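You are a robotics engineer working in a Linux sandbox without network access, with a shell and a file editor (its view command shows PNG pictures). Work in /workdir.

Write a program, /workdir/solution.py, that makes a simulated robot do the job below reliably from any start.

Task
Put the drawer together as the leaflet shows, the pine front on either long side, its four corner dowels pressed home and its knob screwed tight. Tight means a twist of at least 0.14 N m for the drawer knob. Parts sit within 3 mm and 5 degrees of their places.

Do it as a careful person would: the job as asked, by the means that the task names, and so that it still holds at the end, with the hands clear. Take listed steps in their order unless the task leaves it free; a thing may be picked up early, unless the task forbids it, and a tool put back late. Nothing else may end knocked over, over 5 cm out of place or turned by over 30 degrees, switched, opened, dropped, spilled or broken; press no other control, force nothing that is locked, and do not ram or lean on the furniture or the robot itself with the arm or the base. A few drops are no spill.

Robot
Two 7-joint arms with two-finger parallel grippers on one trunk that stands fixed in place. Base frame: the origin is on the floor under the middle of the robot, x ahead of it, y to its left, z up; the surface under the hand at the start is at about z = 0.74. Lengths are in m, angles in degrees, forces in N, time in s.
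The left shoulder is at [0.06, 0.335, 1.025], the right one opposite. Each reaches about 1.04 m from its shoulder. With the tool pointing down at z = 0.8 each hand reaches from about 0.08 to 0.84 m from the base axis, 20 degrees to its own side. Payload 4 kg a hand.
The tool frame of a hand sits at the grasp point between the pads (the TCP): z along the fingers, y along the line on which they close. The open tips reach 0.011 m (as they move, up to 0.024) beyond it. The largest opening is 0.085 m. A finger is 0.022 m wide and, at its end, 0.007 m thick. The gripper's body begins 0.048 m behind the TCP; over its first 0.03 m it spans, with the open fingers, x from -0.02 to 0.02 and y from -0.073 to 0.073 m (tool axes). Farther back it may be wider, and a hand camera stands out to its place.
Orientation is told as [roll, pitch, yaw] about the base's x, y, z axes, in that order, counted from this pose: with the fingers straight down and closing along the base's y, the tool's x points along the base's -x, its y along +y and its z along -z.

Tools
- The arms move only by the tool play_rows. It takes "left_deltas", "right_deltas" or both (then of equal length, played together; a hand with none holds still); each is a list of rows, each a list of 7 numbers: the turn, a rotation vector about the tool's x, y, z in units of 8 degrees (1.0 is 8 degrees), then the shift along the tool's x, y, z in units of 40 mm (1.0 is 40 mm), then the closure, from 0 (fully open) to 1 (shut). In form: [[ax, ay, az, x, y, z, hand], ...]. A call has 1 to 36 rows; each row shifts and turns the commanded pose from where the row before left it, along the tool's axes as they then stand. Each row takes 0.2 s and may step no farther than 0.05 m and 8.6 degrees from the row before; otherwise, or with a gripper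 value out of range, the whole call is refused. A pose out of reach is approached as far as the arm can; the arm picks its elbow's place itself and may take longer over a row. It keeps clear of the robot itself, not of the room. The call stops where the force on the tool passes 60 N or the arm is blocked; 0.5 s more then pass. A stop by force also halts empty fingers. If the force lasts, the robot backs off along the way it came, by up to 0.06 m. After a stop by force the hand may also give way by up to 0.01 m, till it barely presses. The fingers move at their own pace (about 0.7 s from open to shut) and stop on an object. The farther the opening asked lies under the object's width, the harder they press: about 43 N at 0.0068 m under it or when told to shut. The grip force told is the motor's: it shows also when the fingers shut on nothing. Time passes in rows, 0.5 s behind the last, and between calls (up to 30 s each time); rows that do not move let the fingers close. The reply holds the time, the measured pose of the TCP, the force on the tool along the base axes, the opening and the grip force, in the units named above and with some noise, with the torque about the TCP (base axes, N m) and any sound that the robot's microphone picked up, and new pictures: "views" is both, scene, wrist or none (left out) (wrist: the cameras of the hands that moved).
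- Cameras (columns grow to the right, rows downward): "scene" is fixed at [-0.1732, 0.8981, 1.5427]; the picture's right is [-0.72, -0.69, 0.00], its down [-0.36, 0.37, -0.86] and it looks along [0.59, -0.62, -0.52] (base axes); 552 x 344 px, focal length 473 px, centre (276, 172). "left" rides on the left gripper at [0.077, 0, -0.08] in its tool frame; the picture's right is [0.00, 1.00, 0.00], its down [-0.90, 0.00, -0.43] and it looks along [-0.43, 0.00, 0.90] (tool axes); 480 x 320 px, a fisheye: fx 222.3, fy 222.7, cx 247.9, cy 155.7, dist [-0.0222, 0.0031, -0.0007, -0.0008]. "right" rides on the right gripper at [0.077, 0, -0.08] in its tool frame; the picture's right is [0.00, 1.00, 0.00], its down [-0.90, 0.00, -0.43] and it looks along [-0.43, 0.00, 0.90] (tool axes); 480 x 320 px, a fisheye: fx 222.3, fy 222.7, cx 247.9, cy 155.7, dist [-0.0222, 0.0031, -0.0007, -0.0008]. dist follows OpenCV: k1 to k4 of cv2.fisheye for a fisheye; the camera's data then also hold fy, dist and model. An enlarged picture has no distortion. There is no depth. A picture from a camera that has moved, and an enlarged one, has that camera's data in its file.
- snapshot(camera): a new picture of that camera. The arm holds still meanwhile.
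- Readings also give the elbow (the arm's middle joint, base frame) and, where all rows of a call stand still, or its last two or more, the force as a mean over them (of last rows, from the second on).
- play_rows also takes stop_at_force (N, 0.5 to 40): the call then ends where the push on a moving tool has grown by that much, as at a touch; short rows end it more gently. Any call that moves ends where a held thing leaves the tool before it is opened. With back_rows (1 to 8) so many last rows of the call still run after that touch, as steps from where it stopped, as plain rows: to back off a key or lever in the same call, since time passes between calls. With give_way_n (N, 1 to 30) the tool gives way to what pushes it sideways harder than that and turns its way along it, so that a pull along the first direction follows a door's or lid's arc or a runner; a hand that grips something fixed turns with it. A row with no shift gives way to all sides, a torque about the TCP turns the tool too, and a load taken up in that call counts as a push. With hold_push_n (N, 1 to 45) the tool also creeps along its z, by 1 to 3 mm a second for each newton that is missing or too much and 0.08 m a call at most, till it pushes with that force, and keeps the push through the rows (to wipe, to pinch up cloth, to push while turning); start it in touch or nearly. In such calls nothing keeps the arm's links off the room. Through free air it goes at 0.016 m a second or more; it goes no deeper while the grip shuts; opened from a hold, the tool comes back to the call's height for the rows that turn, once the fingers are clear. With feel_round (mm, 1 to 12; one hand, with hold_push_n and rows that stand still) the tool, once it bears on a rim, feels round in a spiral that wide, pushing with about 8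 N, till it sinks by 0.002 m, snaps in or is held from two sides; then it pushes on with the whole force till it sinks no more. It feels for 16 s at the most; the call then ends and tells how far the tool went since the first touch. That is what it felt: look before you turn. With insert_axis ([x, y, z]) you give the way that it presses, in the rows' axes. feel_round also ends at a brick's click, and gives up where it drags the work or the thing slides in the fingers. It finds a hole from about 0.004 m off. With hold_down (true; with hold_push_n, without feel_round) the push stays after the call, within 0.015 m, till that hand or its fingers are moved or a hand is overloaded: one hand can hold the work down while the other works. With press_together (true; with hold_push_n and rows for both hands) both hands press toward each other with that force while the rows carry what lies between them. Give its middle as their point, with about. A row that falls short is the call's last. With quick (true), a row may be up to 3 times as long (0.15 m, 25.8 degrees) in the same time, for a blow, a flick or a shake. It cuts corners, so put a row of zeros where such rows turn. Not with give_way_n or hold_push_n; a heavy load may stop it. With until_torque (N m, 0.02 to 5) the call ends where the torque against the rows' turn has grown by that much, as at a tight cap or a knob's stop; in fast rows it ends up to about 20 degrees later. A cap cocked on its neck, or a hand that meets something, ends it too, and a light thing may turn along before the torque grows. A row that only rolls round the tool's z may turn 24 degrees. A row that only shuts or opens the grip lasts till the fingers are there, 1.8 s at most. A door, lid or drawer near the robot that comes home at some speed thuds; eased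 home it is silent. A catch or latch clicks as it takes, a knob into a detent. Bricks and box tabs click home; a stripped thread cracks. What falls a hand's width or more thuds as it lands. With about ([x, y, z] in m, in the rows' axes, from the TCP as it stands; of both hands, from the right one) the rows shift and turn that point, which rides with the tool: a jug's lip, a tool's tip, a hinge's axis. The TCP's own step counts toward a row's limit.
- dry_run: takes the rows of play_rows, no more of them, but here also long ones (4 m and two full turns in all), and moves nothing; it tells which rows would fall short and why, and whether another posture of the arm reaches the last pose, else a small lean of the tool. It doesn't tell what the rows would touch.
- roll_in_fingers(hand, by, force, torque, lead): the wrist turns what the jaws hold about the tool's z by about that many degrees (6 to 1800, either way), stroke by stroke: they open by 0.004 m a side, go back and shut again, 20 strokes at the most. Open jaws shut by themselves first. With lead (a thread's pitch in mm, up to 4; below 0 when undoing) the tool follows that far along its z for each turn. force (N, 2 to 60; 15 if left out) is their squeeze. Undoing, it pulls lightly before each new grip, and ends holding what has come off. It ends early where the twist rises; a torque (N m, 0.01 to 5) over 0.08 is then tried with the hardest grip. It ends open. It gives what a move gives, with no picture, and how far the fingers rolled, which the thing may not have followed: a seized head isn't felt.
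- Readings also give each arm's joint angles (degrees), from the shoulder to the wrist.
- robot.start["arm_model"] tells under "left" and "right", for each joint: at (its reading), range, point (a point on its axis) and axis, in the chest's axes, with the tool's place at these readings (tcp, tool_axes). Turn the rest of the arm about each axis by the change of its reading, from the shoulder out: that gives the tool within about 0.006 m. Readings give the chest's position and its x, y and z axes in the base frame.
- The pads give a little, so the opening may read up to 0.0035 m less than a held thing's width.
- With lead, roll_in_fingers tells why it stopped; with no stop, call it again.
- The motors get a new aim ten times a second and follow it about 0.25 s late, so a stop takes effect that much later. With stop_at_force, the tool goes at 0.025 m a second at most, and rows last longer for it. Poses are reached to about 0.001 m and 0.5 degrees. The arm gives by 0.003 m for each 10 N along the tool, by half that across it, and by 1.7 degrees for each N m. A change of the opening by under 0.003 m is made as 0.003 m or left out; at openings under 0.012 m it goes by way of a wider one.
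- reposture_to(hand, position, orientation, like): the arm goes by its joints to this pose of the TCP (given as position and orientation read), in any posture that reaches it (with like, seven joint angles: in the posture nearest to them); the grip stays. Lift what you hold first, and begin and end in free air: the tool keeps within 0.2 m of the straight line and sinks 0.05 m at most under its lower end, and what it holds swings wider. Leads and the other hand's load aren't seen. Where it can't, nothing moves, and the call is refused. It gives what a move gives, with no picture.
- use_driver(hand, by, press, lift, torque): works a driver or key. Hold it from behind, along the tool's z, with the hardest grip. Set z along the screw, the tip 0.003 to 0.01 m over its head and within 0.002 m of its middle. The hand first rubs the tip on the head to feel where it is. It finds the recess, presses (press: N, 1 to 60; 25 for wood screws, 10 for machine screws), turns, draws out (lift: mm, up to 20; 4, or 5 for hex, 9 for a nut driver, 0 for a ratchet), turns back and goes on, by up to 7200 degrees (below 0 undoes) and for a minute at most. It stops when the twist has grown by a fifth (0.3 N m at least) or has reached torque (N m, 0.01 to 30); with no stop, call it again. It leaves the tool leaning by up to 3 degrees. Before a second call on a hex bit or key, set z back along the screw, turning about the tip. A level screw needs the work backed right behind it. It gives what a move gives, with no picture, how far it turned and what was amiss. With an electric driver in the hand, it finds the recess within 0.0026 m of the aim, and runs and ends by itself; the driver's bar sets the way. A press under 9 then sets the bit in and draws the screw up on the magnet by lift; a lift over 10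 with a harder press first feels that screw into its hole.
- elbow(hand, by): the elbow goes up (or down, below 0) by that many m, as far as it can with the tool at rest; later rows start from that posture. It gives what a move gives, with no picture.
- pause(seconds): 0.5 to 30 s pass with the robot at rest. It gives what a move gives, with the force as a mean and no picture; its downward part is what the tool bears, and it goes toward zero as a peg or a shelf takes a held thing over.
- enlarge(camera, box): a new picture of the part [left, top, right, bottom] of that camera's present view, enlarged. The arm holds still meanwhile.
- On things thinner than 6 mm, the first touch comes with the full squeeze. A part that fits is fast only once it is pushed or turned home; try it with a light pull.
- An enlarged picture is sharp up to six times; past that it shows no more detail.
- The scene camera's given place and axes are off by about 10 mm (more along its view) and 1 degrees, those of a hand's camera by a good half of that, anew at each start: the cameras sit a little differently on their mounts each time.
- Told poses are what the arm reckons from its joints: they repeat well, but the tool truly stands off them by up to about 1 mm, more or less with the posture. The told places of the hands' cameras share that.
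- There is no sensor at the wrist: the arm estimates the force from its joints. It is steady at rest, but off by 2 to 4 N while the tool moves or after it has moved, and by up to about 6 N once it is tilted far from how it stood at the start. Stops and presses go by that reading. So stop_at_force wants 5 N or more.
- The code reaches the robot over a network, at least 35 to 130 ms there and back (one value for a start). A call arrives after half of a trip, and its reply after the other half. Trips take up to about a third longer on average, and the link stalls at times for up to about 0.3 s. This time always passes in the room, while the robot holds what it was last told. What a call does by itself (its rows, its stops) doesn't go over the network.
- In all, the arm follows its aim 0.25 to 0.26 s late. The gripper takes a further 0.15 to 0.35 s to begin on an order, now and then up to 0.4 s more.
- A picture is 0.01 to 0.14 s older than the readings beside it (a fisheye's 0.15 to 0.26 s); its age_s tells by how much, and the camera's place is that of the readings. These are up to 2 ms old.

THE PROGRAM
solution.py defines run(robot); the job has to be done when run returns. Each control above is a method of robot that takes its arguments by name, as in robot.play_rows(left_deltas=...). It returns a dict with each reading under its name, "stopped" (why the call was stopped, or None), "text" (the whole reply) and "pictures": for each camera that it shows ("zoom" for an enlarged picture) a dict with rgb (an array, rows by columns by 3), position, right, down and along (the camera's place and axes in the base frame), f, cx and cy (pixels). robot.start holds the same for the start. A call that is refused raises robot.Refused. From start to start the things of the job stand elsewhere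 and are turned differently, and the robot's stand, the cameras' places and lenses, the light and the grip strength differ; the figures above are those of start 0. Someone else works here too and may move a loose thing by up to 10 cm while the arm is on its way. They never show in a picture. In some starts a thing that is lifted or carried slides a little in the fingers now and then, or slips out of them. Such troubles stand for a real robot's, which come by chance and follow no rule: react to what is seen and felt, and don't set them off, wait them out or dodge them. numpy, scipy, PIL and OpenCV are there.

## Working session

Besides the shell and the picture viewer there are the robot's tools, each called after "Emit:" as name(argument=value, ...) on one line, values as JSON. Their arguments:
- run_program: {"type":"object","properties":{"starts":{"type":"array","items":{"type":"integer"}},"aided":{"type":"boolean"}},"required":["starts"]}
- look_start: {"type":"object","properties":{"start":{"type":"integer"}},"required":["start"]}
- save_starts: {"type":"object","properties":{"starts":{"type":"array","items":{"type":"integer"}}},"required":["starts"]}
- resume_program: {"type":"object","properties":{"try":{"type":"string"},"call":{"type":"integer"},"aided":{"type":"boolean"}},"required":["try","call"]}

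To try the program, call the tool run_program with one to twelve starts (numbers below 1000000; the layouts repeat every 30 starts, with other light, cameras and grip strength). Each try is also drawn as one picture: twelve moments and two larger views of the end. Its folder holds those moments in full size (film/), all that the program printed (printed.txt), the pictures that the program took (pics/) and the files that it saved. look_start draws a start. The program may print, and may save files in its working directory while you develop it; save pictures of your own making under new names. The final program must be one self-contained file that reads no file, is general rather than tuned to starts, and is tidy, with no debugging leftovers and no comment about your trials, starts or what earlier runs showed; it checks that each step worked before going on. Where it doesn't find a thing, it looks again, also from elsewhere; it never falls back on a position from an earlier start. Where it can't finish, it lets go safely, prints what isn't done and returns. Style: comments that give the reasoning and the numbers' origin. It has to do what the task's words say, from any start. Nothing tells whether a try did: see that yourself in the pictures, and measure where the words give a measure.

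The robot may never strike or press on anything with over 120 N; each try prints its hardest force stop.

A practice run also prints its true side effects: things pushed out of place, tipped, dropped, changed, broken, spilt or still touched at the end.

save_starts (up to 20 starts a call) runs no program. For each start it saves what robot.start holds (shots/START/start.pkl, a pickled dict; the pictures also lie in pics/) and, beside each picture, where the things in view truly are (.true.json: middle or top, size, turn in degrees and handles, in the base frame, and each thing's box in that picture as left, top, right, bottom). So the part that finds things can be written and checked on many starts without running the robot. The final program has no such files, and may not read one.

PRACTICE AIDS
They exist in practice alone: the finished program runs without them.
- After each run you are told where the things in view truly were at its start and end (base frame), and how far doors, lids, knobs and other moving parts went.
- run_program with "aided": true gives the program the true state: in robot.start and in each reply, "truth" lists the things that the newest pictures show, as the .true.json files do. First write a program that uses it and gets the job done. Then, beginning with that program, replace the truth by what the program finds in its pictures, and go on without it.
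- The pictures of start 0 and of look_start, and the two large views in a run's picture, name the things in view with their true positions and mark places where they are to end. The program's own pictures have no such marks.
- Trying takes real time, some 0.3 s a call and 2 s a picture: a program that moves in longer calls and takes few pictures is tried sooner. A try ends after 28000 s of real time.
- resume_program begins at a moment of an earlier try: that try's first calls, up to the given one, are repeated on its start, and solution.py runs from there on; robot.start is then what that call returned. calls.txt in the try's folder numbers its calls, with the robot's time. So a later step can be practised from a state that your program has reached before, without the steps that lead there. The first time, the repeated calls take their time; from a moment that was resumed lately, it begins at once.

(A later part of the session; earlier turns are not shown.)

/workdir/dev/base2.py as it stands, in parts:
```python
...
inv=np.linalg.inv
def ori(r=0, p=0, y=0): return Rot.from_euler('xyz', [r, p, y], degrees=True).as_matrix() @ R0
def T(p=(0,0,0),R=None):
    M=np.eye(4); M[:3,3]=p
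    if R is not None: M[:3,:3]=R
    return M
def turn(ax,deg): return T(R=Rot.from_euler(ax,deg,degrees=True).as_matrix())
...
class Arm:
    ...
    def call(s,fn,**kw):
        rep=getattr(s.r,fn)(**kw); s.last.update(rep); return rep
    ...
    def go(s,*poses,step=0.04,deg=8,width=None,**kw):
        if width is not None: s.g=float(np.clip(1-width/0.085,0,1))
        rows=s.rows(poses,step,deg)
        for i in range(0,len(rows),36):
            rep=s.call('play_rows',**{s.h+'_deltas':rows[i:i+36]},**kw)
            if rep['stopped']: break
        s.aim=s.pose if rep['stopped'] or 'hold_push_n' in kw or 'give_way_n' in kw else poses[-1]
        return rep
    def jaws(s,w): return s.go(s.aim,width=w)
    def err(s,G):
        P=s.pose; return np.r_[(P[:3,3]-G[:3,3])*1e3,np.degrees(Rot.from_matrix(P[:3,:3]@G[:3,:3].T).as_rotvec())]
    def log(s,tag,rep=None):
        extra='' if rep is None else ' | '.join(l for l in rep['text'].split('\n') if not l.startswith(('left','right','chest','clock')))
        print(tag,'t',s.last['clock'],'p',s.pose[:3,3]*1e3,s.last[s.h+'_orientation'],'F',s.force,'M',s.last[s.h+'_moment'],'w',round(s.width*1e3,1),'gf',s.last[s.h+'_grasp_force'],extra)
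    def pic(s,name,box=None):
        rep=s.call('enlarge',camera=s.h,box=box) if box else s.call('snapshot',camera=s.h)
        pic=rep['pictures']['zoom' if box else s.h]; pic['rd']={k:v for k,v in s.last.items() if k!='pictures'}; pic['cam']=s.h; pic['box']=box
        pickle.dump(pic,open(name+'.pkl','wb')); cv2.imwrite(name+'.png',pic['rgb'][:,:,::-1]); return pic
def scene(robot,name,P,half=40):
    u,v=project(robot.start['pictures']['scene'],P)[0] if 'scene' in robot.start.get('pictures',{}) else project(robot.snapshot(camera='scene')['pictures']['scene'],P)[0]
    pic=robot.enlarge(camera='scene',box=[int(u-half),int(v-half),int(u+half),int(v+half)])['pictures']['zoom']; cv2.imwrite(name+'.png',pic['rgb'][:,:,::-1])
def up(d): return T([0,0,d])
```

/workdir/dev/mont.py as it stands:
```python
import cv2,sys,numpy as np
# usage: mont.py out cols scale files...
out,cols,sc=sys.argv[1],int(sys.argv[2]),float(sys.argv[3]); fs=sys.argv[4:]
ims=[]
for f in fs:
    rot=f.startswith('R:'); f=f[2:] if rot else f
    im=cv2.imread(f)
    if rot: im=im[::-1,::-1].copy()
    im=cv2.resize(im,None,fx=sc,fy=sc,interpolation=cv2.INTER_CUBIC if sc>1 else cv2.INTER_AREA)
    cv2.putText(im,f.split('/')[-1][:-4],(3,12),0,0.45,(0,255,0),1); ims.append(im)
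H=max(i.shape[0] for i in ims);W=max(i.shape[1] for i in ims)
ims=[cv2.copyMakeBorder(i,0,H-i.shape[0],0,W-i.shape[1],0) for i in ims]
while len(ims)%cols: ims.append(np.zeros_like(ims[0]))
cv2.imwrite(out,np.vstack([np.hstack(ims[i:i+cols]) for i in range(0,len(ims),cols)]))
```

Emit:
run_program(starts=[1])

```text
start 1: the program ran to its end; ended at 135 s after 68 calls; force stops 0; side effects: none; picture: runs/008_start1/film.png
truly, at the start (base frame, m): drawer side middle [0.75, 0.375, 0.782], turned -90.0 degrees; drawer side middle [0.75, 0.327, 0.782], turned 90.0 degrees; drawer back middle [0.67, -0.18, 0.782], turned 0.0 degrees; pine drawer front middle [0.67, -0.25, 0.779], turned 0.0 degrees; long divider middle [0.67, -0.1, 0.78], turned 0.0 degrees; long divider middle [0.67, -0.138, 0.78], turned 0.0 degrees; short divider middle [0.585, 0.375, 0.78], turned -90.0 degrees; short divider middle [0.585, 0.337, 0.78], turned -90.0 degrees; short divider middle [0.585, 0.299, 0.78], turned -90.0 degrees; short divider middle [0.585, 0.261, 0.78], turned -90.0 degrees; pencil trough middle [0.757, 0.038, 0.764], turned 88.0 degrees; drawer knob middle [0.589, 0.229, 0.767], turned 77.0 degrees; drawer bottom middle [0.615, 0.06, 0.764], turned -90.0 degrees; drawer board middle [0.67, 0.06, 0.756], turned -90.0 degrees
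truly, at the end (base frame, m): drawer side middle [0.75, 0.375, 0.782], turned -90.0 degrees; drawer side middle [0.75, 0.327, 0.782], turned 90.0 degrees; drawer back middle [0.67, -0.18, 0.782], turned 0.0 degrees; pine drawer front middle [0.67, -0.25, 0.779], turned 0.0 degrees; long divider middle [0.67, -0.1, 0.78], turned 0.0 degrees; long divider middle [0.67, -0.138, 0.78], turned 0.0 degrees; short divider middle [0.585, 0.375, 0.78], turned -90.0 degrees; short divider middle [0.585, 0.337, 0.78], turned -90.0 degrees; short divider middle [0.585, 0.299, 0.78], turned -90.0 degrees; short divider middle [0.585, 0.261, 0.78], turned -90.0 degrees; pencil trough middle [0.757, 0.038, 0.764], turned 88.0 degrees; drawer knob middle [0.589, 0.229, 0.767], turned 77.0 degrees; walnut dowel middle [0.715, 0.272, 0.78], turned -90.0 degrees; walnut dowel middle [0.765, 0.272, 0.78], turned -90.0 degrees; walnut dowel middle [0.715, 0.234, 0.78], turned -90.0 degrees; walnut dowel middle [0.765, 0.234, 0.78], turned -90.0 degrees
plain [-0.14 -0.46 -1.   -0.  ]
plain [-0.52 -0.31 -0.5  -0.  ]
plain [ 0.21  0.45 -0.4   0.1 ]
plain [-0.5 -0.5  0.1  0. ]
plain [-1.03  0.19 -0.8   0.1 ]
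plain [-0.1  -1.95  3.1  -0.  ]
plain rms [0.53 0.87 1.39 0.07 0.08 0.06]
fix [ 0.41 -0.82  3.7  -0.  ] [-0.79  1.18 -4.2  -0.  ] [-0.29 -0.32  0.5  -0.  ]
fix [-0.16 -0.13  0.    0.  ] [ 0.14 -0.33  0.4   0.  ] [ 0.04 -0.33  0.3   0.  ]
fix [ 1.02 -0.19  2.4   0.1 ] [-0.58  0.51 -2.3   0.  ] [-0.28 -0.39 -0.1   0.  ]
fix [-0.97 -0.24 -1.    0.  ] [0.63 0.36 0.1  0.1 ] [-0.07 -0.44 -0.1   0.  ]
fix [ 0.   -1.06  2.8  -0.3 ] [-0.4   1.04 -1.9   0.2 ] [ 0.3   0.64 -0.6  -0.2 ]
fix [ 0.83 -0.04 -0.1  -0.2 ] [-0.67 -0.54 -0.5  -0.2 ] [-0.27  0.56 -0.5   0.3 ]
fix rms [0.24 0.46 0.4  0.06 0.07 0.15]
spiral [ 0.15  0.46 -0.5   0.2 ] [ 1.15 -0.14  0.    0.3 ]
spiral [ 0.83 -0.67  1.5   0.2 ] [ 0.53  0.83 -0.2   0.3 ]
spiral [0.43 0.41 0.   0.2 ] [1.23 0.31 0.   0.3 ]
spiral [1.89 0.22 0.4  0.2 ] [ 2.09 -0.28 -0.2   0.3 ]
spiral [ 0.79  0.4  -0.2   0.3 ] [ 1.69  0.   -0.1   0.3 ]
spiral [2.06 0.45 0.1  0.2 ] [ 1.96  0.55 -0.3   0.3 ]
spiral rms [1.54 0.45 0.17 0.1  0.09 0.3 ]
spiralfix [1.4 1.  0.4 0.3] [ 1.6  1.  -0.4  0.3] [0.4 0.1 0.9 0.3] [ 0.4 -1.2 -0.4 -0.3]
spiralfix [ 0.51 -1.66  2.3  -0.3 ] [-0.19 -0.86 -0.6  -0.3 ] [ 0.21 -0.16 -0.6  -0.3 ] [0.41 0.34 0.7  0.2 ]
spiralfix [-0.48  0.03  1.2   0.2 ] [-0.08 -0.37  1.    0.2 ] [ 0.62  0.43 -0.4   0.2 ] [-0.38  0.33 -0.3  -0.3 ]
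spiralfix [-0.02 -0.38 -0.3  -0.3 ] [ 0.18 -0.58  0.2  -0.3 ] [0.38 0.72 0.   0.2 ] [ 0.58 -0.48 -0.4   0.2 ]
spiralfix [ 0.21  0.35  0.2  -0.1 ] [ 1.01 -0.35 -0.6  -0.2 ] [-0.69 -0.35  0.4  -0.2 ] [ 0.41  0.25 -0.2   0.3 ]
spiralfix [0.44 0.46 0.7  0.4 ] [1.74 0.46 0.   0.4 ] [-0.76 -0.34  0.    0.1 ] [0.54 0.86 0.5  0.1 ]
spiralfix rms [0.46 0.67 0.45 0.22 0.09 0.24]
w0.06 t 128.4 p [577.8 125.5 870.5] [0.0, 0.1, -179.9] F [1.4 0.7 1.5] M [-0.14, 0.27, 0.06] w 60.5 gf 0.1 
w0.04 t 129.8 p [577.8 125.5 870.5] [0.0, 0.1, -179.9] F [1.5 0.6 1.5] M [-0.13, 0.28, 0.06] w 40.3 gf 0.1 
w0.03 t 131.0 p [577.8 125.5 870.5] [0.0, 0.1, -179.9] F [1.5 0.7 1.5] M [-0.13, 0.28, 0.06] w 30.4 gf 0.0 
w0.02 t 132.5 p [577.8 125.5 870.5] [0.0, 0.1, -179.9] F [1.4 0.7 1.5] M [-0.14, 0.27, 0.06] w 20.3 gf 0.0 
w0.012 t 133.7 p [577.8 125.5 870.5] [0.0, 0.1, -179.9] F [1.4 0.7 1.5] M [-0.14, 0.28, 0.06] w 12.5 gf 0.2 
w0.0 t 134.9 p [577.8 125.4 870.5] [0.0, 0.1, -179.9] F [1.4 0.6 1.6] M [-0.14, 0.27, 0.06] w 0.0 gf 32.8
```

```bash
cd /workdir; cat runs/008_start1/printed.txt | head -20
```

```text
plain [-0.14 -0.46 -1.   -0.  ]
plain [-0.52 -0.31 -0.5  -0.  ]
plain [ 0.21  0.45 -0.4   0.1 ]
plain [-0.5 -0.5  0.1  0. ]
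plain [-1.03  0.19 -0.8   0.1 ]
plain [-0.1  -1.95  3.1  -0.  ]
plain rms [0.53 0.87 1.39 0.07 0.08 0.06]
fix [ 0.41 -0.82  3.7  -0.  ] [-0.79  1.18 -4.2  -0.  ] [-0.29 -0.32  0.5  -0.  ]
fix [-0.16 -0.13  0.    0.  ] [ 0.14 -0.33  0.4   0.  ] [ 0.04 -0.33  0.3   0.  ]
fix [ 1.02 -0.19  2.4   0.1 ] [-0.58  0.51 -2.3   0.  ] [-0.28 -0.39 -0.1   0.  ]
fix [-0.97 -0.24 -1.    0.  ] [0.63 0.36 0.1  0.1 ] [-0.07 -0.44 -0.1   0.  ]
fix [ 0.   -1.06  2.8  -0.3 ] [-0.4   1.04 -1.9   0.2 ] [ 0.3   0.64 -0.6  -0.2 ]
fix [ 0.83 -0.04 -0.1  -0.2 ] [-0.67 -0.54 -0.5  -0.2 ] [-0.27  0.56 -0.5   0.3 ]
fix rms [0.24 0.46 0.4  0.06 0.07 0.15]
spiral [ 0.15  0.46 -0.5   0.2 ] [ 1.15 -0.14  0.    0.3 ]
spiral [ 0.83 -0.67  1.5   0.2 ] [ 0.53  0.83 -0.2   0.3 ]
spiral [0.43 0.41 0.   0.2 ] [1.23 0.31 0.   0.3 ]
spiral [1.89 0.22 0.4  0.2 ] [ 2.09 -0.28 -0.2   0.3 ]
spiral [ 0.79  0.4  -0.2   0.3 ] [ 1.69  0.   -0.1   0.3 ]
spiral [2.06 0.45 0.1  0.2 ] [ 1.96  0.55 -0.3   0.3 ]
```

```bash
cd /workdir && cat >> dev/base2.py <<'E'
def settle(A,G,tol=0.5,n=3):
    A.go(G,G,G)
    for k in range(n):
        e=A.err(G)
        if np.abs(e[:3]).max()<tol and np.abs(e[3:]).max()<0.25: break
        A.aim=A.aim@inv(G)@A.pose; A.go(G,G,G)
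    return A.err(G)
def pick(A,G,w,tag):
    A.go(up(.10)@G,up(.045)@G,width=w); settle(A,up(.045)@G)
    r=A.go(G,step=0.01,stop_at_force=10); A.log(tag+' down',r)
    r=A.jaws(0); A.log(tag+' grip',r)
    A.pic(tag+'_g',[128,80,368,320])
    r=A.go(up(.03)@G,step=0.01); r=A.go(up(.10)@G); A.log(tag+' up',r)
def place(A,G,h,w,tag,push=25,feel=3):
    A.go(up(.10)@G,up(h+.006)@G); print(tag,'err',settle(A,up(h+.006)@G,0.35))
    A.pic(tag+'_h'); A.pic(tag+'_hz',[128,80,368,320]); A.log(tag+' hover')
    r=A.go(up(-.002)@G,step=0.002,stop_at_force=8); A.log(tag+' touch',r); print('   rest',A.err(G))
    if A.err(G)[2]>h*500:
        r=A.go(A.aim,A.aim,hold_push_n=push,feel_round=feel); A.log(tag+' feel',r); print('   rest',A.err(G))
    else:
        r=A.go(*[A.aim]*8,hold_push_n=push); A.log(tag+' push',r); print('   rest',A.err(G))
    r=A.jaws(w); A.log(tag+' open',r)
    A.go(up(.03)@A.aim,up(.08)@A.aim,step=0.015); A.pic(tag+'_d',[128,40,368,280])
E
cat > dev/e1.py <<'E'
def run(robot):
    last=dict(robot.start); L=Arm(robot,'left',last); R=Arm(robot,'right',last)
    R.go(T([0.45,-0.35,1.05],ori()))
    L.go(T([0.6,0.3,0.95],ori(0,0,-90)),T([0.65,0.3,0.92],ori(0,0,-180)))
    X,Y,Z=.615,.06,.764
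    for k,(y,yd) in enumerate(((.327,-.109),(.375,.109))):
        pick(L,T([.75,y,.806-.002],ori(0,0,-180)),0.028,f'side{k}')
        place(L,T([X,Y+yd,Z+.048-.002],ori(0,0,-180)),.010,0.028,f'side{k}')
    L.go(T([0.5,0.4,1.0],ori(0,0,-180)))
    R.go(T([0.6,-0.2,0.95],ori(0,0,-90)),T([0.65,-0.2,0.92],ori(0,0,-180)))
    pick(R,T([.67,-.18,.806-.002],ori(0,0,-180)),0.028,'back')
    place(R,T([X+.064,Y,Z+.048-.002],ori(0,0,-90)),.026,0.028,'back')
E
cat dev/base2.py dev/e1.py > solution.py
```

```text
(no output)
```

Emit:
run_program(starts=[1])

```text
start 1: the program ran to its end; ended at 100 s after 58 calls; force stops 0; side effects: none; picture: runs/009_start1/film.png
truly, at the start (base frame, m): drawer side middle [0.75, 0.375, 0.782], turned -90.0 degrees; drawer side middle [0.75, 0.327, 0.782], turned 90.0 degrees; drawer back middle [0.67, -0.18, 0.782], turned 0.0 degrees; pine drawer front middle [0.67, -0.25, 0.779], turned 0.0 degrees; long divider middle [0.67, -0.1, 0.78], turned 0.0 degrees; long divider middle [0.67, -0.138, 0.78], turned 0.0 degrees; short divider middle [0.585, 0.375, 0.78], turned -90.0 degrees; short divider middle [0.585, 0.337, 0.78], turned -90.0 degrees; short divider middle [0.585, 0.299, 0.78], turned -90.0 degrees; short divider middle [0.585, 0.261, 0.78], turned -90.0 degrees; pencil trough middle [0.757, 0.038, 0.764], turned 88.0 degrees; drawer knob middle [0.589, 0.229, 0.767], turned 77.0 degrees; drawer bottom middle [0.615, 0.06, 0.764], turned -90.0 degrees; drawer board middle [0.67, 0.06, 0.756], turned -90.0 degrees
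truly, at the end (base frame, m): drawer side middle [0.615, 0.171, 0.788], turned -90.0 degrees; drawer side middle [0.614, -0.049, 0.788], turned 90.0 degrees; drawer back middle [0.675, 0.063, 0.8], turned 86.0 degrees; pine drawer front middle [0.67, -0.25, 0.779], turned 0.0 degrees; long divider middle [0.67, -0.1, 0.78], turned 0.0 degrees; long divider middle [0.67, -0.138, 0.78], turned 0.0 degrees; short divider middle [0.585, 0.375, 0.78], turned -90.0 degrees; short divider middle [0.585, 0.337, 0.78], turned -90.0 degrees; short divider middle [0.585, 0.299, 0.78], turned -90.0 degrees; short divider middle [0.585, 0.261, 0.78], turned -90.0 degrees; pencil trough middle [0.757, 0.038, 0.764], turned 88.0 degrees; drawer knob middle [0.589, 0.229, 0.767], turned 77.0 degrees; walnut dowel middle [0.715, 0.272, 0.78], turned -90.0 degrees; walnut dowel middle [0.765, 0.272, 0.78], turned -90.0 degrees; walnut dowel middle [0.715, 0.234, 0.78], turned -90.0 degrees; walnut dowel middle [0.765, 0.234, 0.78], turned -90.0 degrees
, -0.0084] | stopped in row 2 (left hand): it sank and bears again, or is held from two sides; the commanded pose is now the measured one
   rest [ 0.1 -0.3 -0.2  0.1  0.1 -0. ]
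side0 open t 33.2 p [615.1 -49.3 809.8] [-0.1, -0.1, -180.0] F [1.6 1.2 2.8] M [-0.17, 0.17, 0.1] w 27.5 gf 0.0 
side1 down t 42.3 p [749.8 375.5 803.6] [0.0, -0.1, -180.0] F [2.4 0.3 1.6] M [0.0, 0.36, 0.07] w 27.5 gf 0.1 
side1 grip t 43.7 p [749.9 375.5 803.8] [0.0, -0.1, -180.0] F [2.4 0.2 1.4] M [0.02, 0.38, 0.07] w 12.0 gf 45.5 
side1 up t 46.1 p [749.3 375.5 903.8] [0.0, -0.2, -180.0] F [1.  0.2 0.7] M [0.05, 0.14, 0.07] w 12.0 gf 45.4 
side1 err [ 0.1 -0.2  0.1 -0.   0.1 -0. ]
side1 hover t 50.0 p [615.1 168.8 826.1] [0.0, -0.1, -180.0] F [ 2.5 -0.1  0. ] M [0.11, 0.37, 0.16] w 12.0 gf 45.8 
side1 touch t 52.7 p [615.6 169.  810.1] [0.0, -0.1, -180.0] F [1.5 0.1 5.8] M [0.08, 0.55, 0.05] w 12.0 gf 46.0 
   rest [ 0.6  0.   0.1 -0.   0.1 -0. ]
side1 push t 54.9 p [615.8 168.8 810. ] [0.0, 0.0, 180.0] F [-3.1  1.7 24.4] M [0.14, 0.88, 0.04] w 12.0 gf 45.5 
   rest [ 0.8 -0.2  0.   0.   0.  -0. ]
side1 open t 57.0 p [615.6 168.9 810.1] [0.0, 0.0, -180.0] F [2.3 0.1 1.9] M [-0.08, 0.36, 0.09] w 27.5 gf 0.0 
back down t 72.8 p [ 670.1 -180.4  804.4] [0.0, 0.0, 179.8] F [ 0.3  0.7 -1.7] M [-0.07, -0.03, 0.08] w 28.0 gf 0.1 
back grip t 74.2 p [ 669.7 -180.5  804. ] [0.0, -0.1, 179.8] F [ 0.4  0.7 -1.6] M [-0.09, 0.1, 0.08] w 12.0 gf 45.1 
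back up t 76.8 p [ 669.7 -180.3  903.9] [0.0, -0.2, 179.8] F [ 0.2  0.7 -3.1] M [-0.02, 0.09, -0.08] w 12.0 gf 45.5 
back err [-4.6 -4.   5.5  0.2 -0.5 -1.1]
back hover t 86.8 p [674.4  56.  847.5] [0.5, 0.2, -91.1] F [0.1 1.1 3.9] M [-0.51, 0.33, -0.09] w 12.0 gf 45.8 
back touch t 89.0 p [676.   57.3 846.2] [0.8, 0.6, -91.0] F [ 0.5  1.1 -2.2] M [-0.06, 0.04, 0.02] w 12.0 gf 46.5 stopped in row 6 (right hand): the force on the tool changed by as much as was asked; the commanded pose now lies on the row's line, as far along as the tool got
   rest [-3.   -2.7  36.2   0.59 -0.81 -1.  ]
back feel t 96.3 p [674.9  62.5 819.9] [0.6, 0.4, -94.6] F [ 2.3  0.8 -0.8] M [-0.4, 0.16, 0.13] w 12.0 gf 46.1 the right tool went since the first touch: [-0.0015, 0.0062, -0.026] | stopped in row 2 (right hand): it sank and bears again, or is held from two sides; the commanded pose is now the measured one
   rest [-4.1   2.5   9.9   0.38 -0.62 -4.6 ]
back open t 97.6 p [675.6  63.5 819.5] [0.4, 1.2, -94.9] F [ 1.   0.1 -0.9] M [0.04, 0.31, -0.03] w 28.0 gf 0.0
```

```bash
cd /workdir; cat runs/009_start1/printed.txt | head -20
```

```text
side0 down t 16.1 p [749.5 327.3 803.2] [-0.1, 0.0, 180.0] F [0.3 0.2 1.3] M [0.06, 0.04, 0.12] w 28.5 gf 0.1 
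side0 grip t 17.4 p [749.6 327.3 803.7] [-0.1, 0.0, 180.0] F [0.5 0.  1.3] M [0.14, 0.04, 0.09] w 12.0 gf 45.3 
side0 up t 19.8 p [749.4 326.9 904.5] [-0.1, 0.0, 180.0] F [1.5 0.6 0. ] M [-0.05, 0.2, 0.17] w 12.0 gf 46.0 
side0 err [ 0.1  0.  -0.3  0.2 -0.  -0. ]
side0 hover t 25.7 p [615.1 -49.  825.7] [-0.2, 0.0, 180.0] F [ 0.7 -0.2 -0.1] M [0.03, 0.26, 0.01] w 12.0 gf 45.7 
side0 touch t 28.2 p [615.3 -49.2 818.2] [-0.2, 0.1, 180.0] F [ 0.9  0.4 -0.2] M [0.05, 0.21, 0.03] w 12.0 gf 45.3 stopped in row 8 (left hand): the force on the tool changed by as much as was asked; the commanded pose now lies on the row's line, as far along as the tool got
   rest [ 0.3 -0.2  8.2  0.2 -0.1  0. ]
side0 feel t 31.6 p [615.1 -49.3 809.8] [-0.1, -0.1, -180.0] F [1.2 1.6 3.3] M [-0.13, 0.16, 0.13] w 12.0 gf 46.0 the left tool went since the first touch: [0.0, -0.0002, -0.0084] | stopped in row 2 (left hand): it sank and bears again, or is held from two sides; the commanded pose is now the measured one
   rest [ 0.1 -0.3 -0.2  0.1  0.1 -0. ]
side0 open t 33.2 p [615.1 -49.3 809.8] [-0.1, -0.1, -180.0] F [1.6 1.2 2.8] M [-0.17, 0.17, 0.1] w 27.5 gf 0.0 
side1 down t 42.3 p [749.8 375.5 803.6] [0.0, -0.1, -180.0] F [2.4 0.3 1.6] M [0.0, 0.36, 0.07] w 27.5 gf 0.1 
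side1 grip t 43.7 p [749.9 375.5 803.8] [0.0, -0.1, -180.0] F [2.4 0.2 1.4] M [0.02, 0.38, 0.07] w 12.0 gf 45.5 
side1 up t 46.1 p [749.3 375.5 903.8] [0.0, -0.2, -180.0] F [1.  0.2 0.7] M [0.05, 0.14, 0.07] w 12.0 gf 45.4 
side1 err [ 0.1 -0.2  0.1 -0.   0.1 -0. ]
side1 hover t 50.0 p [615.1 168.8 826.1] [0.0, -0.1, -180.0] F [ 2.5 -0.1  0. ] M [0.11, 0.37, 0.16] w 12.0 gf 45.8 
side1 touch t 52.7 p [615.6 169.  810.1] [0.0, -0.1, -180.0] F [1.5 0.1 5.8] M [0.08, 0.55, 0.05] w 12.0 gf 46.0 
   rest [ 0.6  0.   0.1 -0.   0.1 -0. ]
side1 push t 54.9 p [615.8 168.8 810. ] [0.0, 0.0, 180.0] F [-3.1  1.7 24.4] M [0.14, 0.88, 0.04] w 12.0 gf 45.5 
   rest [ 0.8 -0.2  0.   0.   0.  -0. ]
side1 open t 57.0 p [615.6 168.9 810.1] [0.0, 0.0, -180.0] F [2.3 0.1 1.9] M [-0.08, 0.36, 0.09] w 27.5 gf 0.0 
```

```bash
cd /workdir; d=runs/009_start1; python3 dev/mont.py pics/m.png 3 1 $d/{side0_g,side0_hz,side0_d,side1_hz,side1_d,back_hz,side1_h,back_h,back_d}.png
```

```text
(no output)
```

View /workdir/pics/m.png

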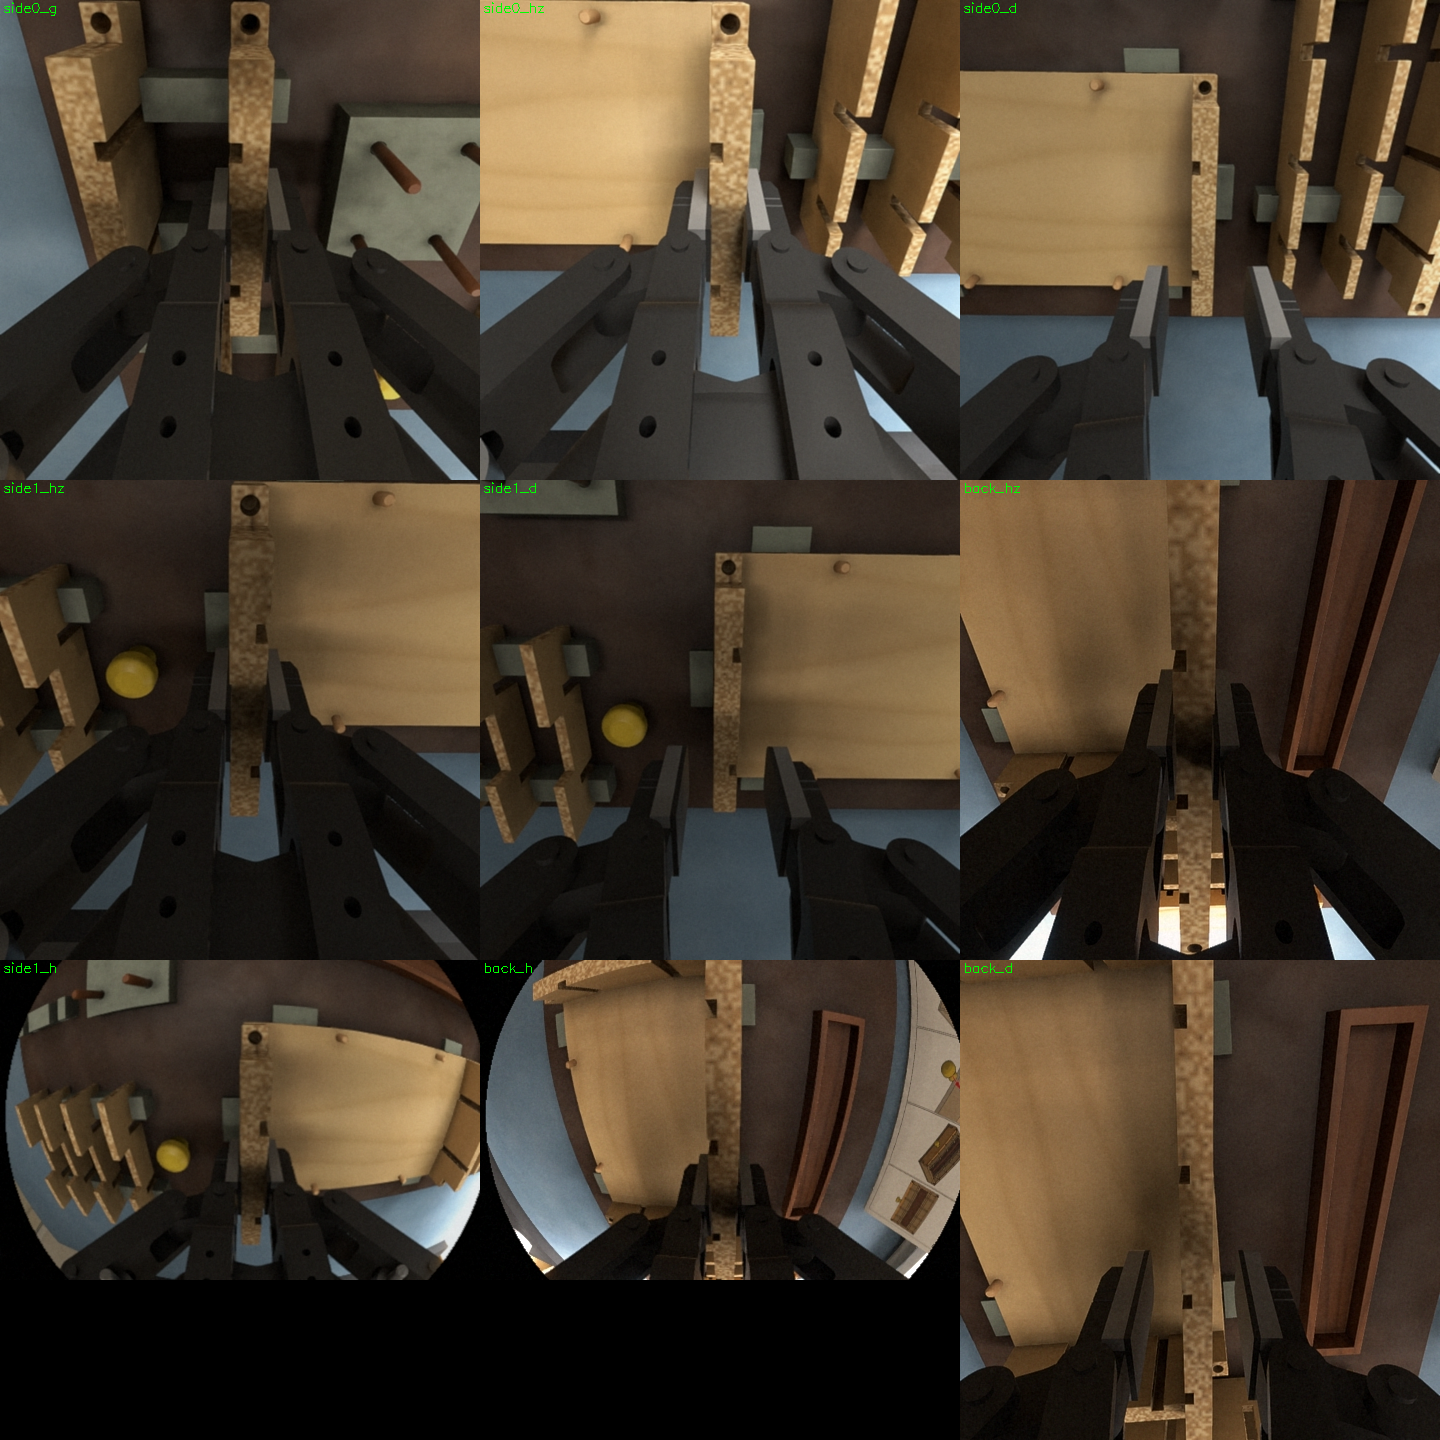

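```bash
cd /workdir && cat >> dev/base2.py <<'E'
def truth(A,tag,names):
    rep=A.call('snapshot',camera='scene')
    print(tag,[(t['name'][-7:],t['centre'],t['yaw'],t['tilt']) for t in rep.get('truth',[]) if any(n in t['name'] for n in names) and abs(t['centre'][1]-.06)<.13])
def down(p,yaw,tilt=0): return T(p,ori(0,0,yaw))@turn('y',tilt)
def place2(A,G,h,w,tag,push=25,feel=3):
    ax=[float(v) for v in G[:3,:3].T@[0,0,-1]]
    A.go(up(.10)@G,up(h+.006)@G); print(tag,'err',settle(A,up(h+.006)@G,0.35))
    A.pic(tag+'_h'); A.pic(tag+'_hz',[108,30,388,310])
    r=A.go(up(-.002)@G,step=0.002,stop_at_force=8); print('   touch',A.err(G),A.force,bool(r['stopped']))
    if A.err(G)[2]>2:
        r=A.go(A.aim,A.aim,hold_push_n=push,feel_round=feel,insert_axis=ax); A.log(tag+' feel',r); print('   rest',A.err(G))
    r=A.go(up(-.010)@A.aim,step=0.002,stop_at_force=push); A.log(tag+' push',r); print('   rest',A.err(G))
    A.go(A.pose)
    r=A.jaws(w)
    A.go(up(.03)@A.aim,up(.08)@A.aim,step=0.015); A.pic(tag+'_d',[108,30,388,310])
E
cat > dev/e1.py <<'E'
def run(robot):
    last=dict(robot.start); L=Arm(robot,'left',last); R=Arm(robot,'right',last)
    X,Y,Z=.615,.06,.764
    R.go(T([0.45,-0.35,1.05],ori()))
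    L.go(T([0.6,0.3,0.95],ori(0,0,-90)),T([0.65,0.3,0.92],ori(0,0,-180)))
    for k,(y,yd) in enumerate(((.327,-.109),(.375,.109))):
        pick(L,down([.75,y,.806],-180,20),0.028,f'side{k}')
        place2(L,down([X,Y+yd,Z+.048],-180,20),.010,0.028,f'side{k}')
        truth(L,'T',['side','bottom'])
    L.go(T([0.5,0.4,1.0],ori(0,0,-180)))
    R.go(T([0.6,-0.2,0.95],ori(0,0,-90)),T([0.65,-0.2,0.92],ori(0,0,-180)))
    pick(R,down([.67,-.18,.806],-180,20),0.028,'back')
    place2(R,down([X+.064,Y,Z+.048],-90,20),.026,0.028,'back')
    truth(L,'T',['side','bottom','back'])
    F0=T([.67,-.274,.773],turn('x',-90)[:3,:3])
    GA=down([.59,-.25,.782],-180)
    pick(R,GA,0.066,'frontA')
    gA=inv(F0)@GA
    H=T([.50,0.05,.93])
    R.go(up(.15)@GA,H@gA); print(settle(R,H@gA)); R.log('A at handover'); print(last['right_joint angles'],last['right_elbow'])
    gB=down([0,0,.048+.007],-180,0)
    L.go(up(.10)@H@gB,width=0.03); print(settle(L,up(.04)@H@gB)); L.pic('ho_L'); R.pic('ho_R'); scene(robot,'ho_s',[.5,.05,.97],60)
    r=L.go(H@gB,step=0.005,stop_at_force=8); L.log('B down',r); print(L.err(H@gB))
    L.jaws(0); L.log('B grip'); R.log('A'); L.pic('ho_L2'); R.pic('ho_R2'); scene(robot,'ho_s2',[.5,.05,.97],60)
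    R.jaws(0.075); R.go(R.aim@T([0,0,-.08])); L.log('B alone')
    R.go(T([0.45,-0.3,1.0],ori(0,0,-180)))
    place2(L,T([X-.064,Y,Z])@turn('z',-90)@gB,.026,0.028,'front')
    truth(L,'T',['side','bottom','back','front'])
E
cat dev/base2.py dev/e1.py > solution.py
```

```text
(no output)
```

Emit:
run_program(starts=[1], aided=true)

```text
start 1: the program ran to its end; ended at 159 s after 110 calls; force stops 0; side effects: none; picture: runs/010_start1/film.png
truly, at the start (base frame, m): drawer side middle [0.75, 0.375, 0.782], turned -90.0 degrees; drawer side middle [0.75, 0.327, 0.782], turned 90.0 degrees; drawer back middle [0.67, -0.18, 0.782], turned 0.0 degrees; pine drawer front middle [0.67, -0.25, 0.779], turned 0.0 degrees; long divider middle [0.67, -0.1, 0.78], turned 0.0 degrees; long divider middle [0.67, -0.138, 0.78], turned 0.0 degrees; short divider middle [0.585, 0.375, 0.78], turned -90.0 degrees; short divider middle [0.585, 0.337, 0.78], turned -90.0 degrees; short divider middle [0.585, 0.299, 0.78], turned -90.0 degrees; short divider middle [0.585, 0.261, 0.78], turned -90.0 degrees; pencil trough middle [0.757, 0.038, 0.764], turned 88.0 degrees; drawer knob middle [0.589, 0.229, 0.767], turned 77.0 degrees; drawer bottom middle [0.615, 0.06, 0.764], turned -90.0 degrees; drawer board middle [0.67, 0.06, 0.756], turned -90.0 degrees
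truly, at the end (base frame, m): drawer side middle [0.615, 0.169, 0.788], turned -90.0 degrees; drawer side middle [0.615, -0.049, 0.788], turned 90.0 degrees; drawer back middle [0.679, 0.06, 0.788], turned 90.0 degrees; pine drawer front middle [0.546, 0.06, 0.788], turned -90.0 degrees; long divider middle [0.67, -0.1, 0.78], turned 0.0 degrees; long divider middle [0.67, -0.138, 0.78], turned 0.0 degrees; short divider middle [0.585, 0.375, 0.78], turned -90.0 degrees; short divider middle [0.585, 0.337, 0.78], turned -90.0 degrees; short divider middle [0.585, 0.299, 0.78], turned -90.0 degrees; short divider middle [0.585, 0.261, 0.78], turned -90.0 degrees; pencil trough middle [0.757, 0.038, 0.764], turned 88.0 degrees; drawer knob middle [0.589, 0.229, 0.767], turned 77.0 degrees; walnut dowel middle [0.765, 0.234, 0.78], turned -90.0 degrees; drawer bottom middle [0.615, 0.06, 0.764], turned -90.0 degrees; drawer board middle [0.67, 0.06, 0.756], turned -90.0 degrees; drawer leaflet middle [0.96, 0.108, 0.873], turned -88.0 degrees
8] M [-0.18, 0.1, 0.0] w 12.0 gf 46.1 
back up t 83.9 p [ 669.6 -179.8  905.4] [0.3, 19.9, -179.8] F [-1.1 -0.3 -2. ] M [0.04, 0.01, 0.13] w 12.0 gf 46.0 
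back err [-0.2   0.4  -0.5   0.1  -0.28  0.1 ]
   touch [-0.1  -0.4   0.1   0.   -0.28  0.1 ] [-0.8  0.7  1.8] False
back push t 98.3 p [679.2  59.7 812.1] [0.2, 20.0, -89.8] F [-4.7 -2.5 13.1] M [-0.25, 0.5, -0.08] w 12.0 gf 45.7 
   rest [ 0.2  -0.3   0.1   0.   -0.19  0.13]
T [('er side', [0.614, 0.169, 0.788], -89.0, 0), ('er side', [0.615, -0.049, 0.788], 90.0, 0), ('er back', [0.679, 0.06, 0.788], 90.0, 0)]
frontA down t 110.8 p [ 590.  -249.4  781.9] [0.2, -0.1, 179.9] F [ 1.7 -0.9 -0.9] M [0.14, 0.31, 0.1] w 65.9 gf 0.0 
frontA grip t 112.7 p [ 589.9 -249.4  782. ] [0.2, 0.0, 179.9] F [ 1.4 -0.8 -0.8] M [0.12, 0.27, 0.1] w 48.0 gf 45.1 
frontA up t 115.2 p [ 589.7 -249.6  882.3] [0.2, -0.1, 179.9] F [-0.1 -0.1 -2.6] M [0.18, 0.09, 0.02] w 48.0 gf 45.6 
[ 0.3  0.3  0.2  0.2 -0.1 -0.1]
A at handover t 121.2 p [420.3  41.3 954.2] [-90.2, 0.1, 179.9] F [ 0.4  0.6 -1.2] M [-0.02, -0.2, -0.12] w 48.0 gf 45.6 
[-16.9, 64.1, -37.6, 120.4, -91.4, 56.8, 89.9] [0.4182, -0.4461, 1.2122]
[ 0.2  0.4 -0.3 -0.   0.1  0.1]
B down t 128.0 p [500.6  50.5 985. ] [0.0, -0.2, -179.9] F [1.8 0.3 0.4] M [0.1, 0.25, 0.04] w 30.7 gf 0.1 
[ 0.6  0.5 -0.  -0.   0.2  0.1]
B grip t 129.4 p [500.7  50.6 984.9] [0.0, -0.1, -179.9] F [1.8 0.6 0.3] M [0.11, 0.23, 0.02] w 12.0 gf 45.8 
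A t 129.4 p [420.2  41.2 954.2] [-90.2, 0.1, 179.9] F [ 0.2  0.1 -1.3] M [-0.02, -0.18, -0.06] w 48.0 gf 44.9 
B alone t 132.3 p [500.7  50.4 984.8] [0.1, -0.1, -179.9] F [ 1.6 -0.1 -0.1] M [0.07, 0.11, 0.02] w 12.0 gf 45.6 
front err [-0.5  0.   0.2 -0.1  0.1  0.1]
   touch [ 0.  -2.9 13.1  0.8 -0.4 -0. ] [0.8 0.5 2.9] True
front feel t 153.4 p [550.2  61.  818.1] [0.2, 4.1, 89.9] F [1.9 0.2 1.6] M [0.04, 0.37, -0.01] w 12.0 gf 46.0 the left tool went since the first touch: [-0.0007, 0.0046, -0.014] | stopped in row 2 (left hand): it sank and bears again, or is held from two sides; the commanded pose is now the measured one
   rest [-0.8   1.   -0.9  -4.1   0.2  -0.11]
front push t 155.1 p [550.3  60.6 818.1] [0.1, 4.1, 89.9] F [-3.2  3.7 18. ] M [-0.04, 0.51, -0.05] w 12.0 gf 45.8 
   rest [-0.7  0.6 -0.9 -4.1  0.1 -0.1]
T [('er side', [0.615, 0.169, 0.788], -90.0, 0), ('er side', [0.615, -0.049, 0.788], 90.0, 0), ('er back', [0.679, 0.06, 0.788], 90.0, 0), ('r front', [0.546, 0.06, 0.788], -90.0, 90), (' bottom', [0.615, 0.06, 0.764], -90.0, 0)]
```

```bash
cd /workdir; head -c 4500 runs/010_start1/printed.txt | grep -v -E " (down|grip|up) t"; d=runs/010_start1; python3 dev/mont.py pics/m.png 3 1 $d/{back_hz,back_d,frontA_g,ho_s,ho_s2,ho_R2,ho_L,front_hz,front_d}.png
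```

```text
side0 err [ 0.1   0.1   0.1  -0.38  0.2   0.36]
   touch [ 0.    0.3  -0.1  -0.38 -0.1   0.26] [1.1 0.6 4.7] False
side0 push t 29.8 p [615.1 -48.9 811.9] [0.3, 20.1, -179.6] F [-4.1  4.1 19. ] M [0.46, 0.54, 0.05] w 12.0 gf 46.0 
   rest [ 0.1   0.1  -0.1  -0.28 -0.1   0.3 ]
T [('er side', [0.615, -0.05, 0.788], 90.0, 0), (' bottom', [0.615, 0.059, 0.764], -90.0, 0)]
side1 err [-0.5   0.2   0.3   0.09 -0.   -0.07]
   touch [ 0.5  -0.1  -0.7  -0.38  0.1   0.36] [-0.3  1.6  4.7] False
side1 push t 60.8 p [615.7 168.9 811.2] [0.4, 20.0, -179.5] F [-3.6  2.8 20.1] M [-0.01, 0.56, 0.02] w 12.0 gf 45.7 
   rest [ 0.7  -0.1  -0.8  -0.38 -0.    0.36]
T [('er side', [0.615, 0.168, 0.788], -90.0, 0), ('er side', [0.615, -0.05, 0.788], 90.0, 0)]
back err [-0.2   0.4  -0.5   0.1  -0.28  0.1 ]
   touch [-0.1  -0.4   0.1   0.   -0.28  0.1 ] [-0.8  0.7  1.8] False
back push t 98.3 p [679.2  59.7 812.1] [0.2, 20.0, -89.8] F [-4.7 -2.5 13.1] M [-0.25, 0.5, -0.08] w 12.0 gf 45.7 
   rest [ 0.2  -0.3   0.1   0.   -0.19  0.13]
T [('er side', [0.614, 0.169, 0.788], -89.0, 0), ('er side', [0.615, -0.049, 0.788], 90.0, 0), ('er back', [0.679, 0.06, 0.788], 90.0, 0)]
[ 0.3  0.3  0.2  0.2 -0.1 -0.1]
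A at handover t 121.2 p [420.3  41.3 954.2] [-90.2, 0.1, 179.9] F [ 0.4  0.6 -1.2] M [-0.02, -0.2, -0.12] w 48.0 gf 45.6 
[-16.9, 64.1, -37.6, 120.4, -91.4, 56.8, 89.9] [0.4182, -0.4461, 1.2122]
[ 0.2  0.4 -0.3 -0.   0.1  0.1]
[ 0.6  0.5 -0.  -0.   0.2  0.1]
A t 129.4 p [420.2  41.2 954.2] [-90.2, 0.1, 179.9] F [ 0.2  0.1 -1.3] M [-0.02, -0.18, -0.06] w 48.0 gf 44.9 
B alone t 132.3 p [500.7  50.4 984.8] [0.1, -0.1, -179.9] F [ 1.6 -0.1 -0.1] M [0.07, 0.11, 0.02] w 12.0 gf 45.6 
front err [-0.5  0.   0.2 -0.1  0.1  0.1]
   touch [ 0.  -2.9 13.1  0.8 -0.4 -0. ] [0.8 0.5 2.9] True
front feel t 153.4 p [550.2  61.  818.1] [0.2, 4.1, 89.9] F [1.9 0.2 1.6] M [0.04, 0.37, -0.01] w 12.0 gf 46.0 the left tool went since the first touch: [-0.0007, 0.0046, -0.014] | stopped in row 2 (left hand): it sank and bears again, or is held from two sides; the commanded pose is now the measured one
   rest [-0.8   1.   -0.9  -4.1   0.2  -0.11]
front push t 155.1 p [550.3  60.6 818.1] [0.1, 4.1, 89.9] F [-3.2  3.7 18. ] M [-0.04, 0.51, -0.05] w 12.0 gf 45.8 
   rest [-0.7  0.6 -0.9 -4.1  0.1 -0.1]
T [('er side', [0.615, 0.169, 0.788], -90.0, 0), ('er side', [0.615, -0.049, 0.788], 90.0, 0), ('er back', [0.679, 0.06, 0.788], 90.0, 0), ('r front', [0.546, 0.06, 0.788], -90.0, 90), (' bottom', [0.615, 0.06, 0.764], -90.0, 0)]
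```

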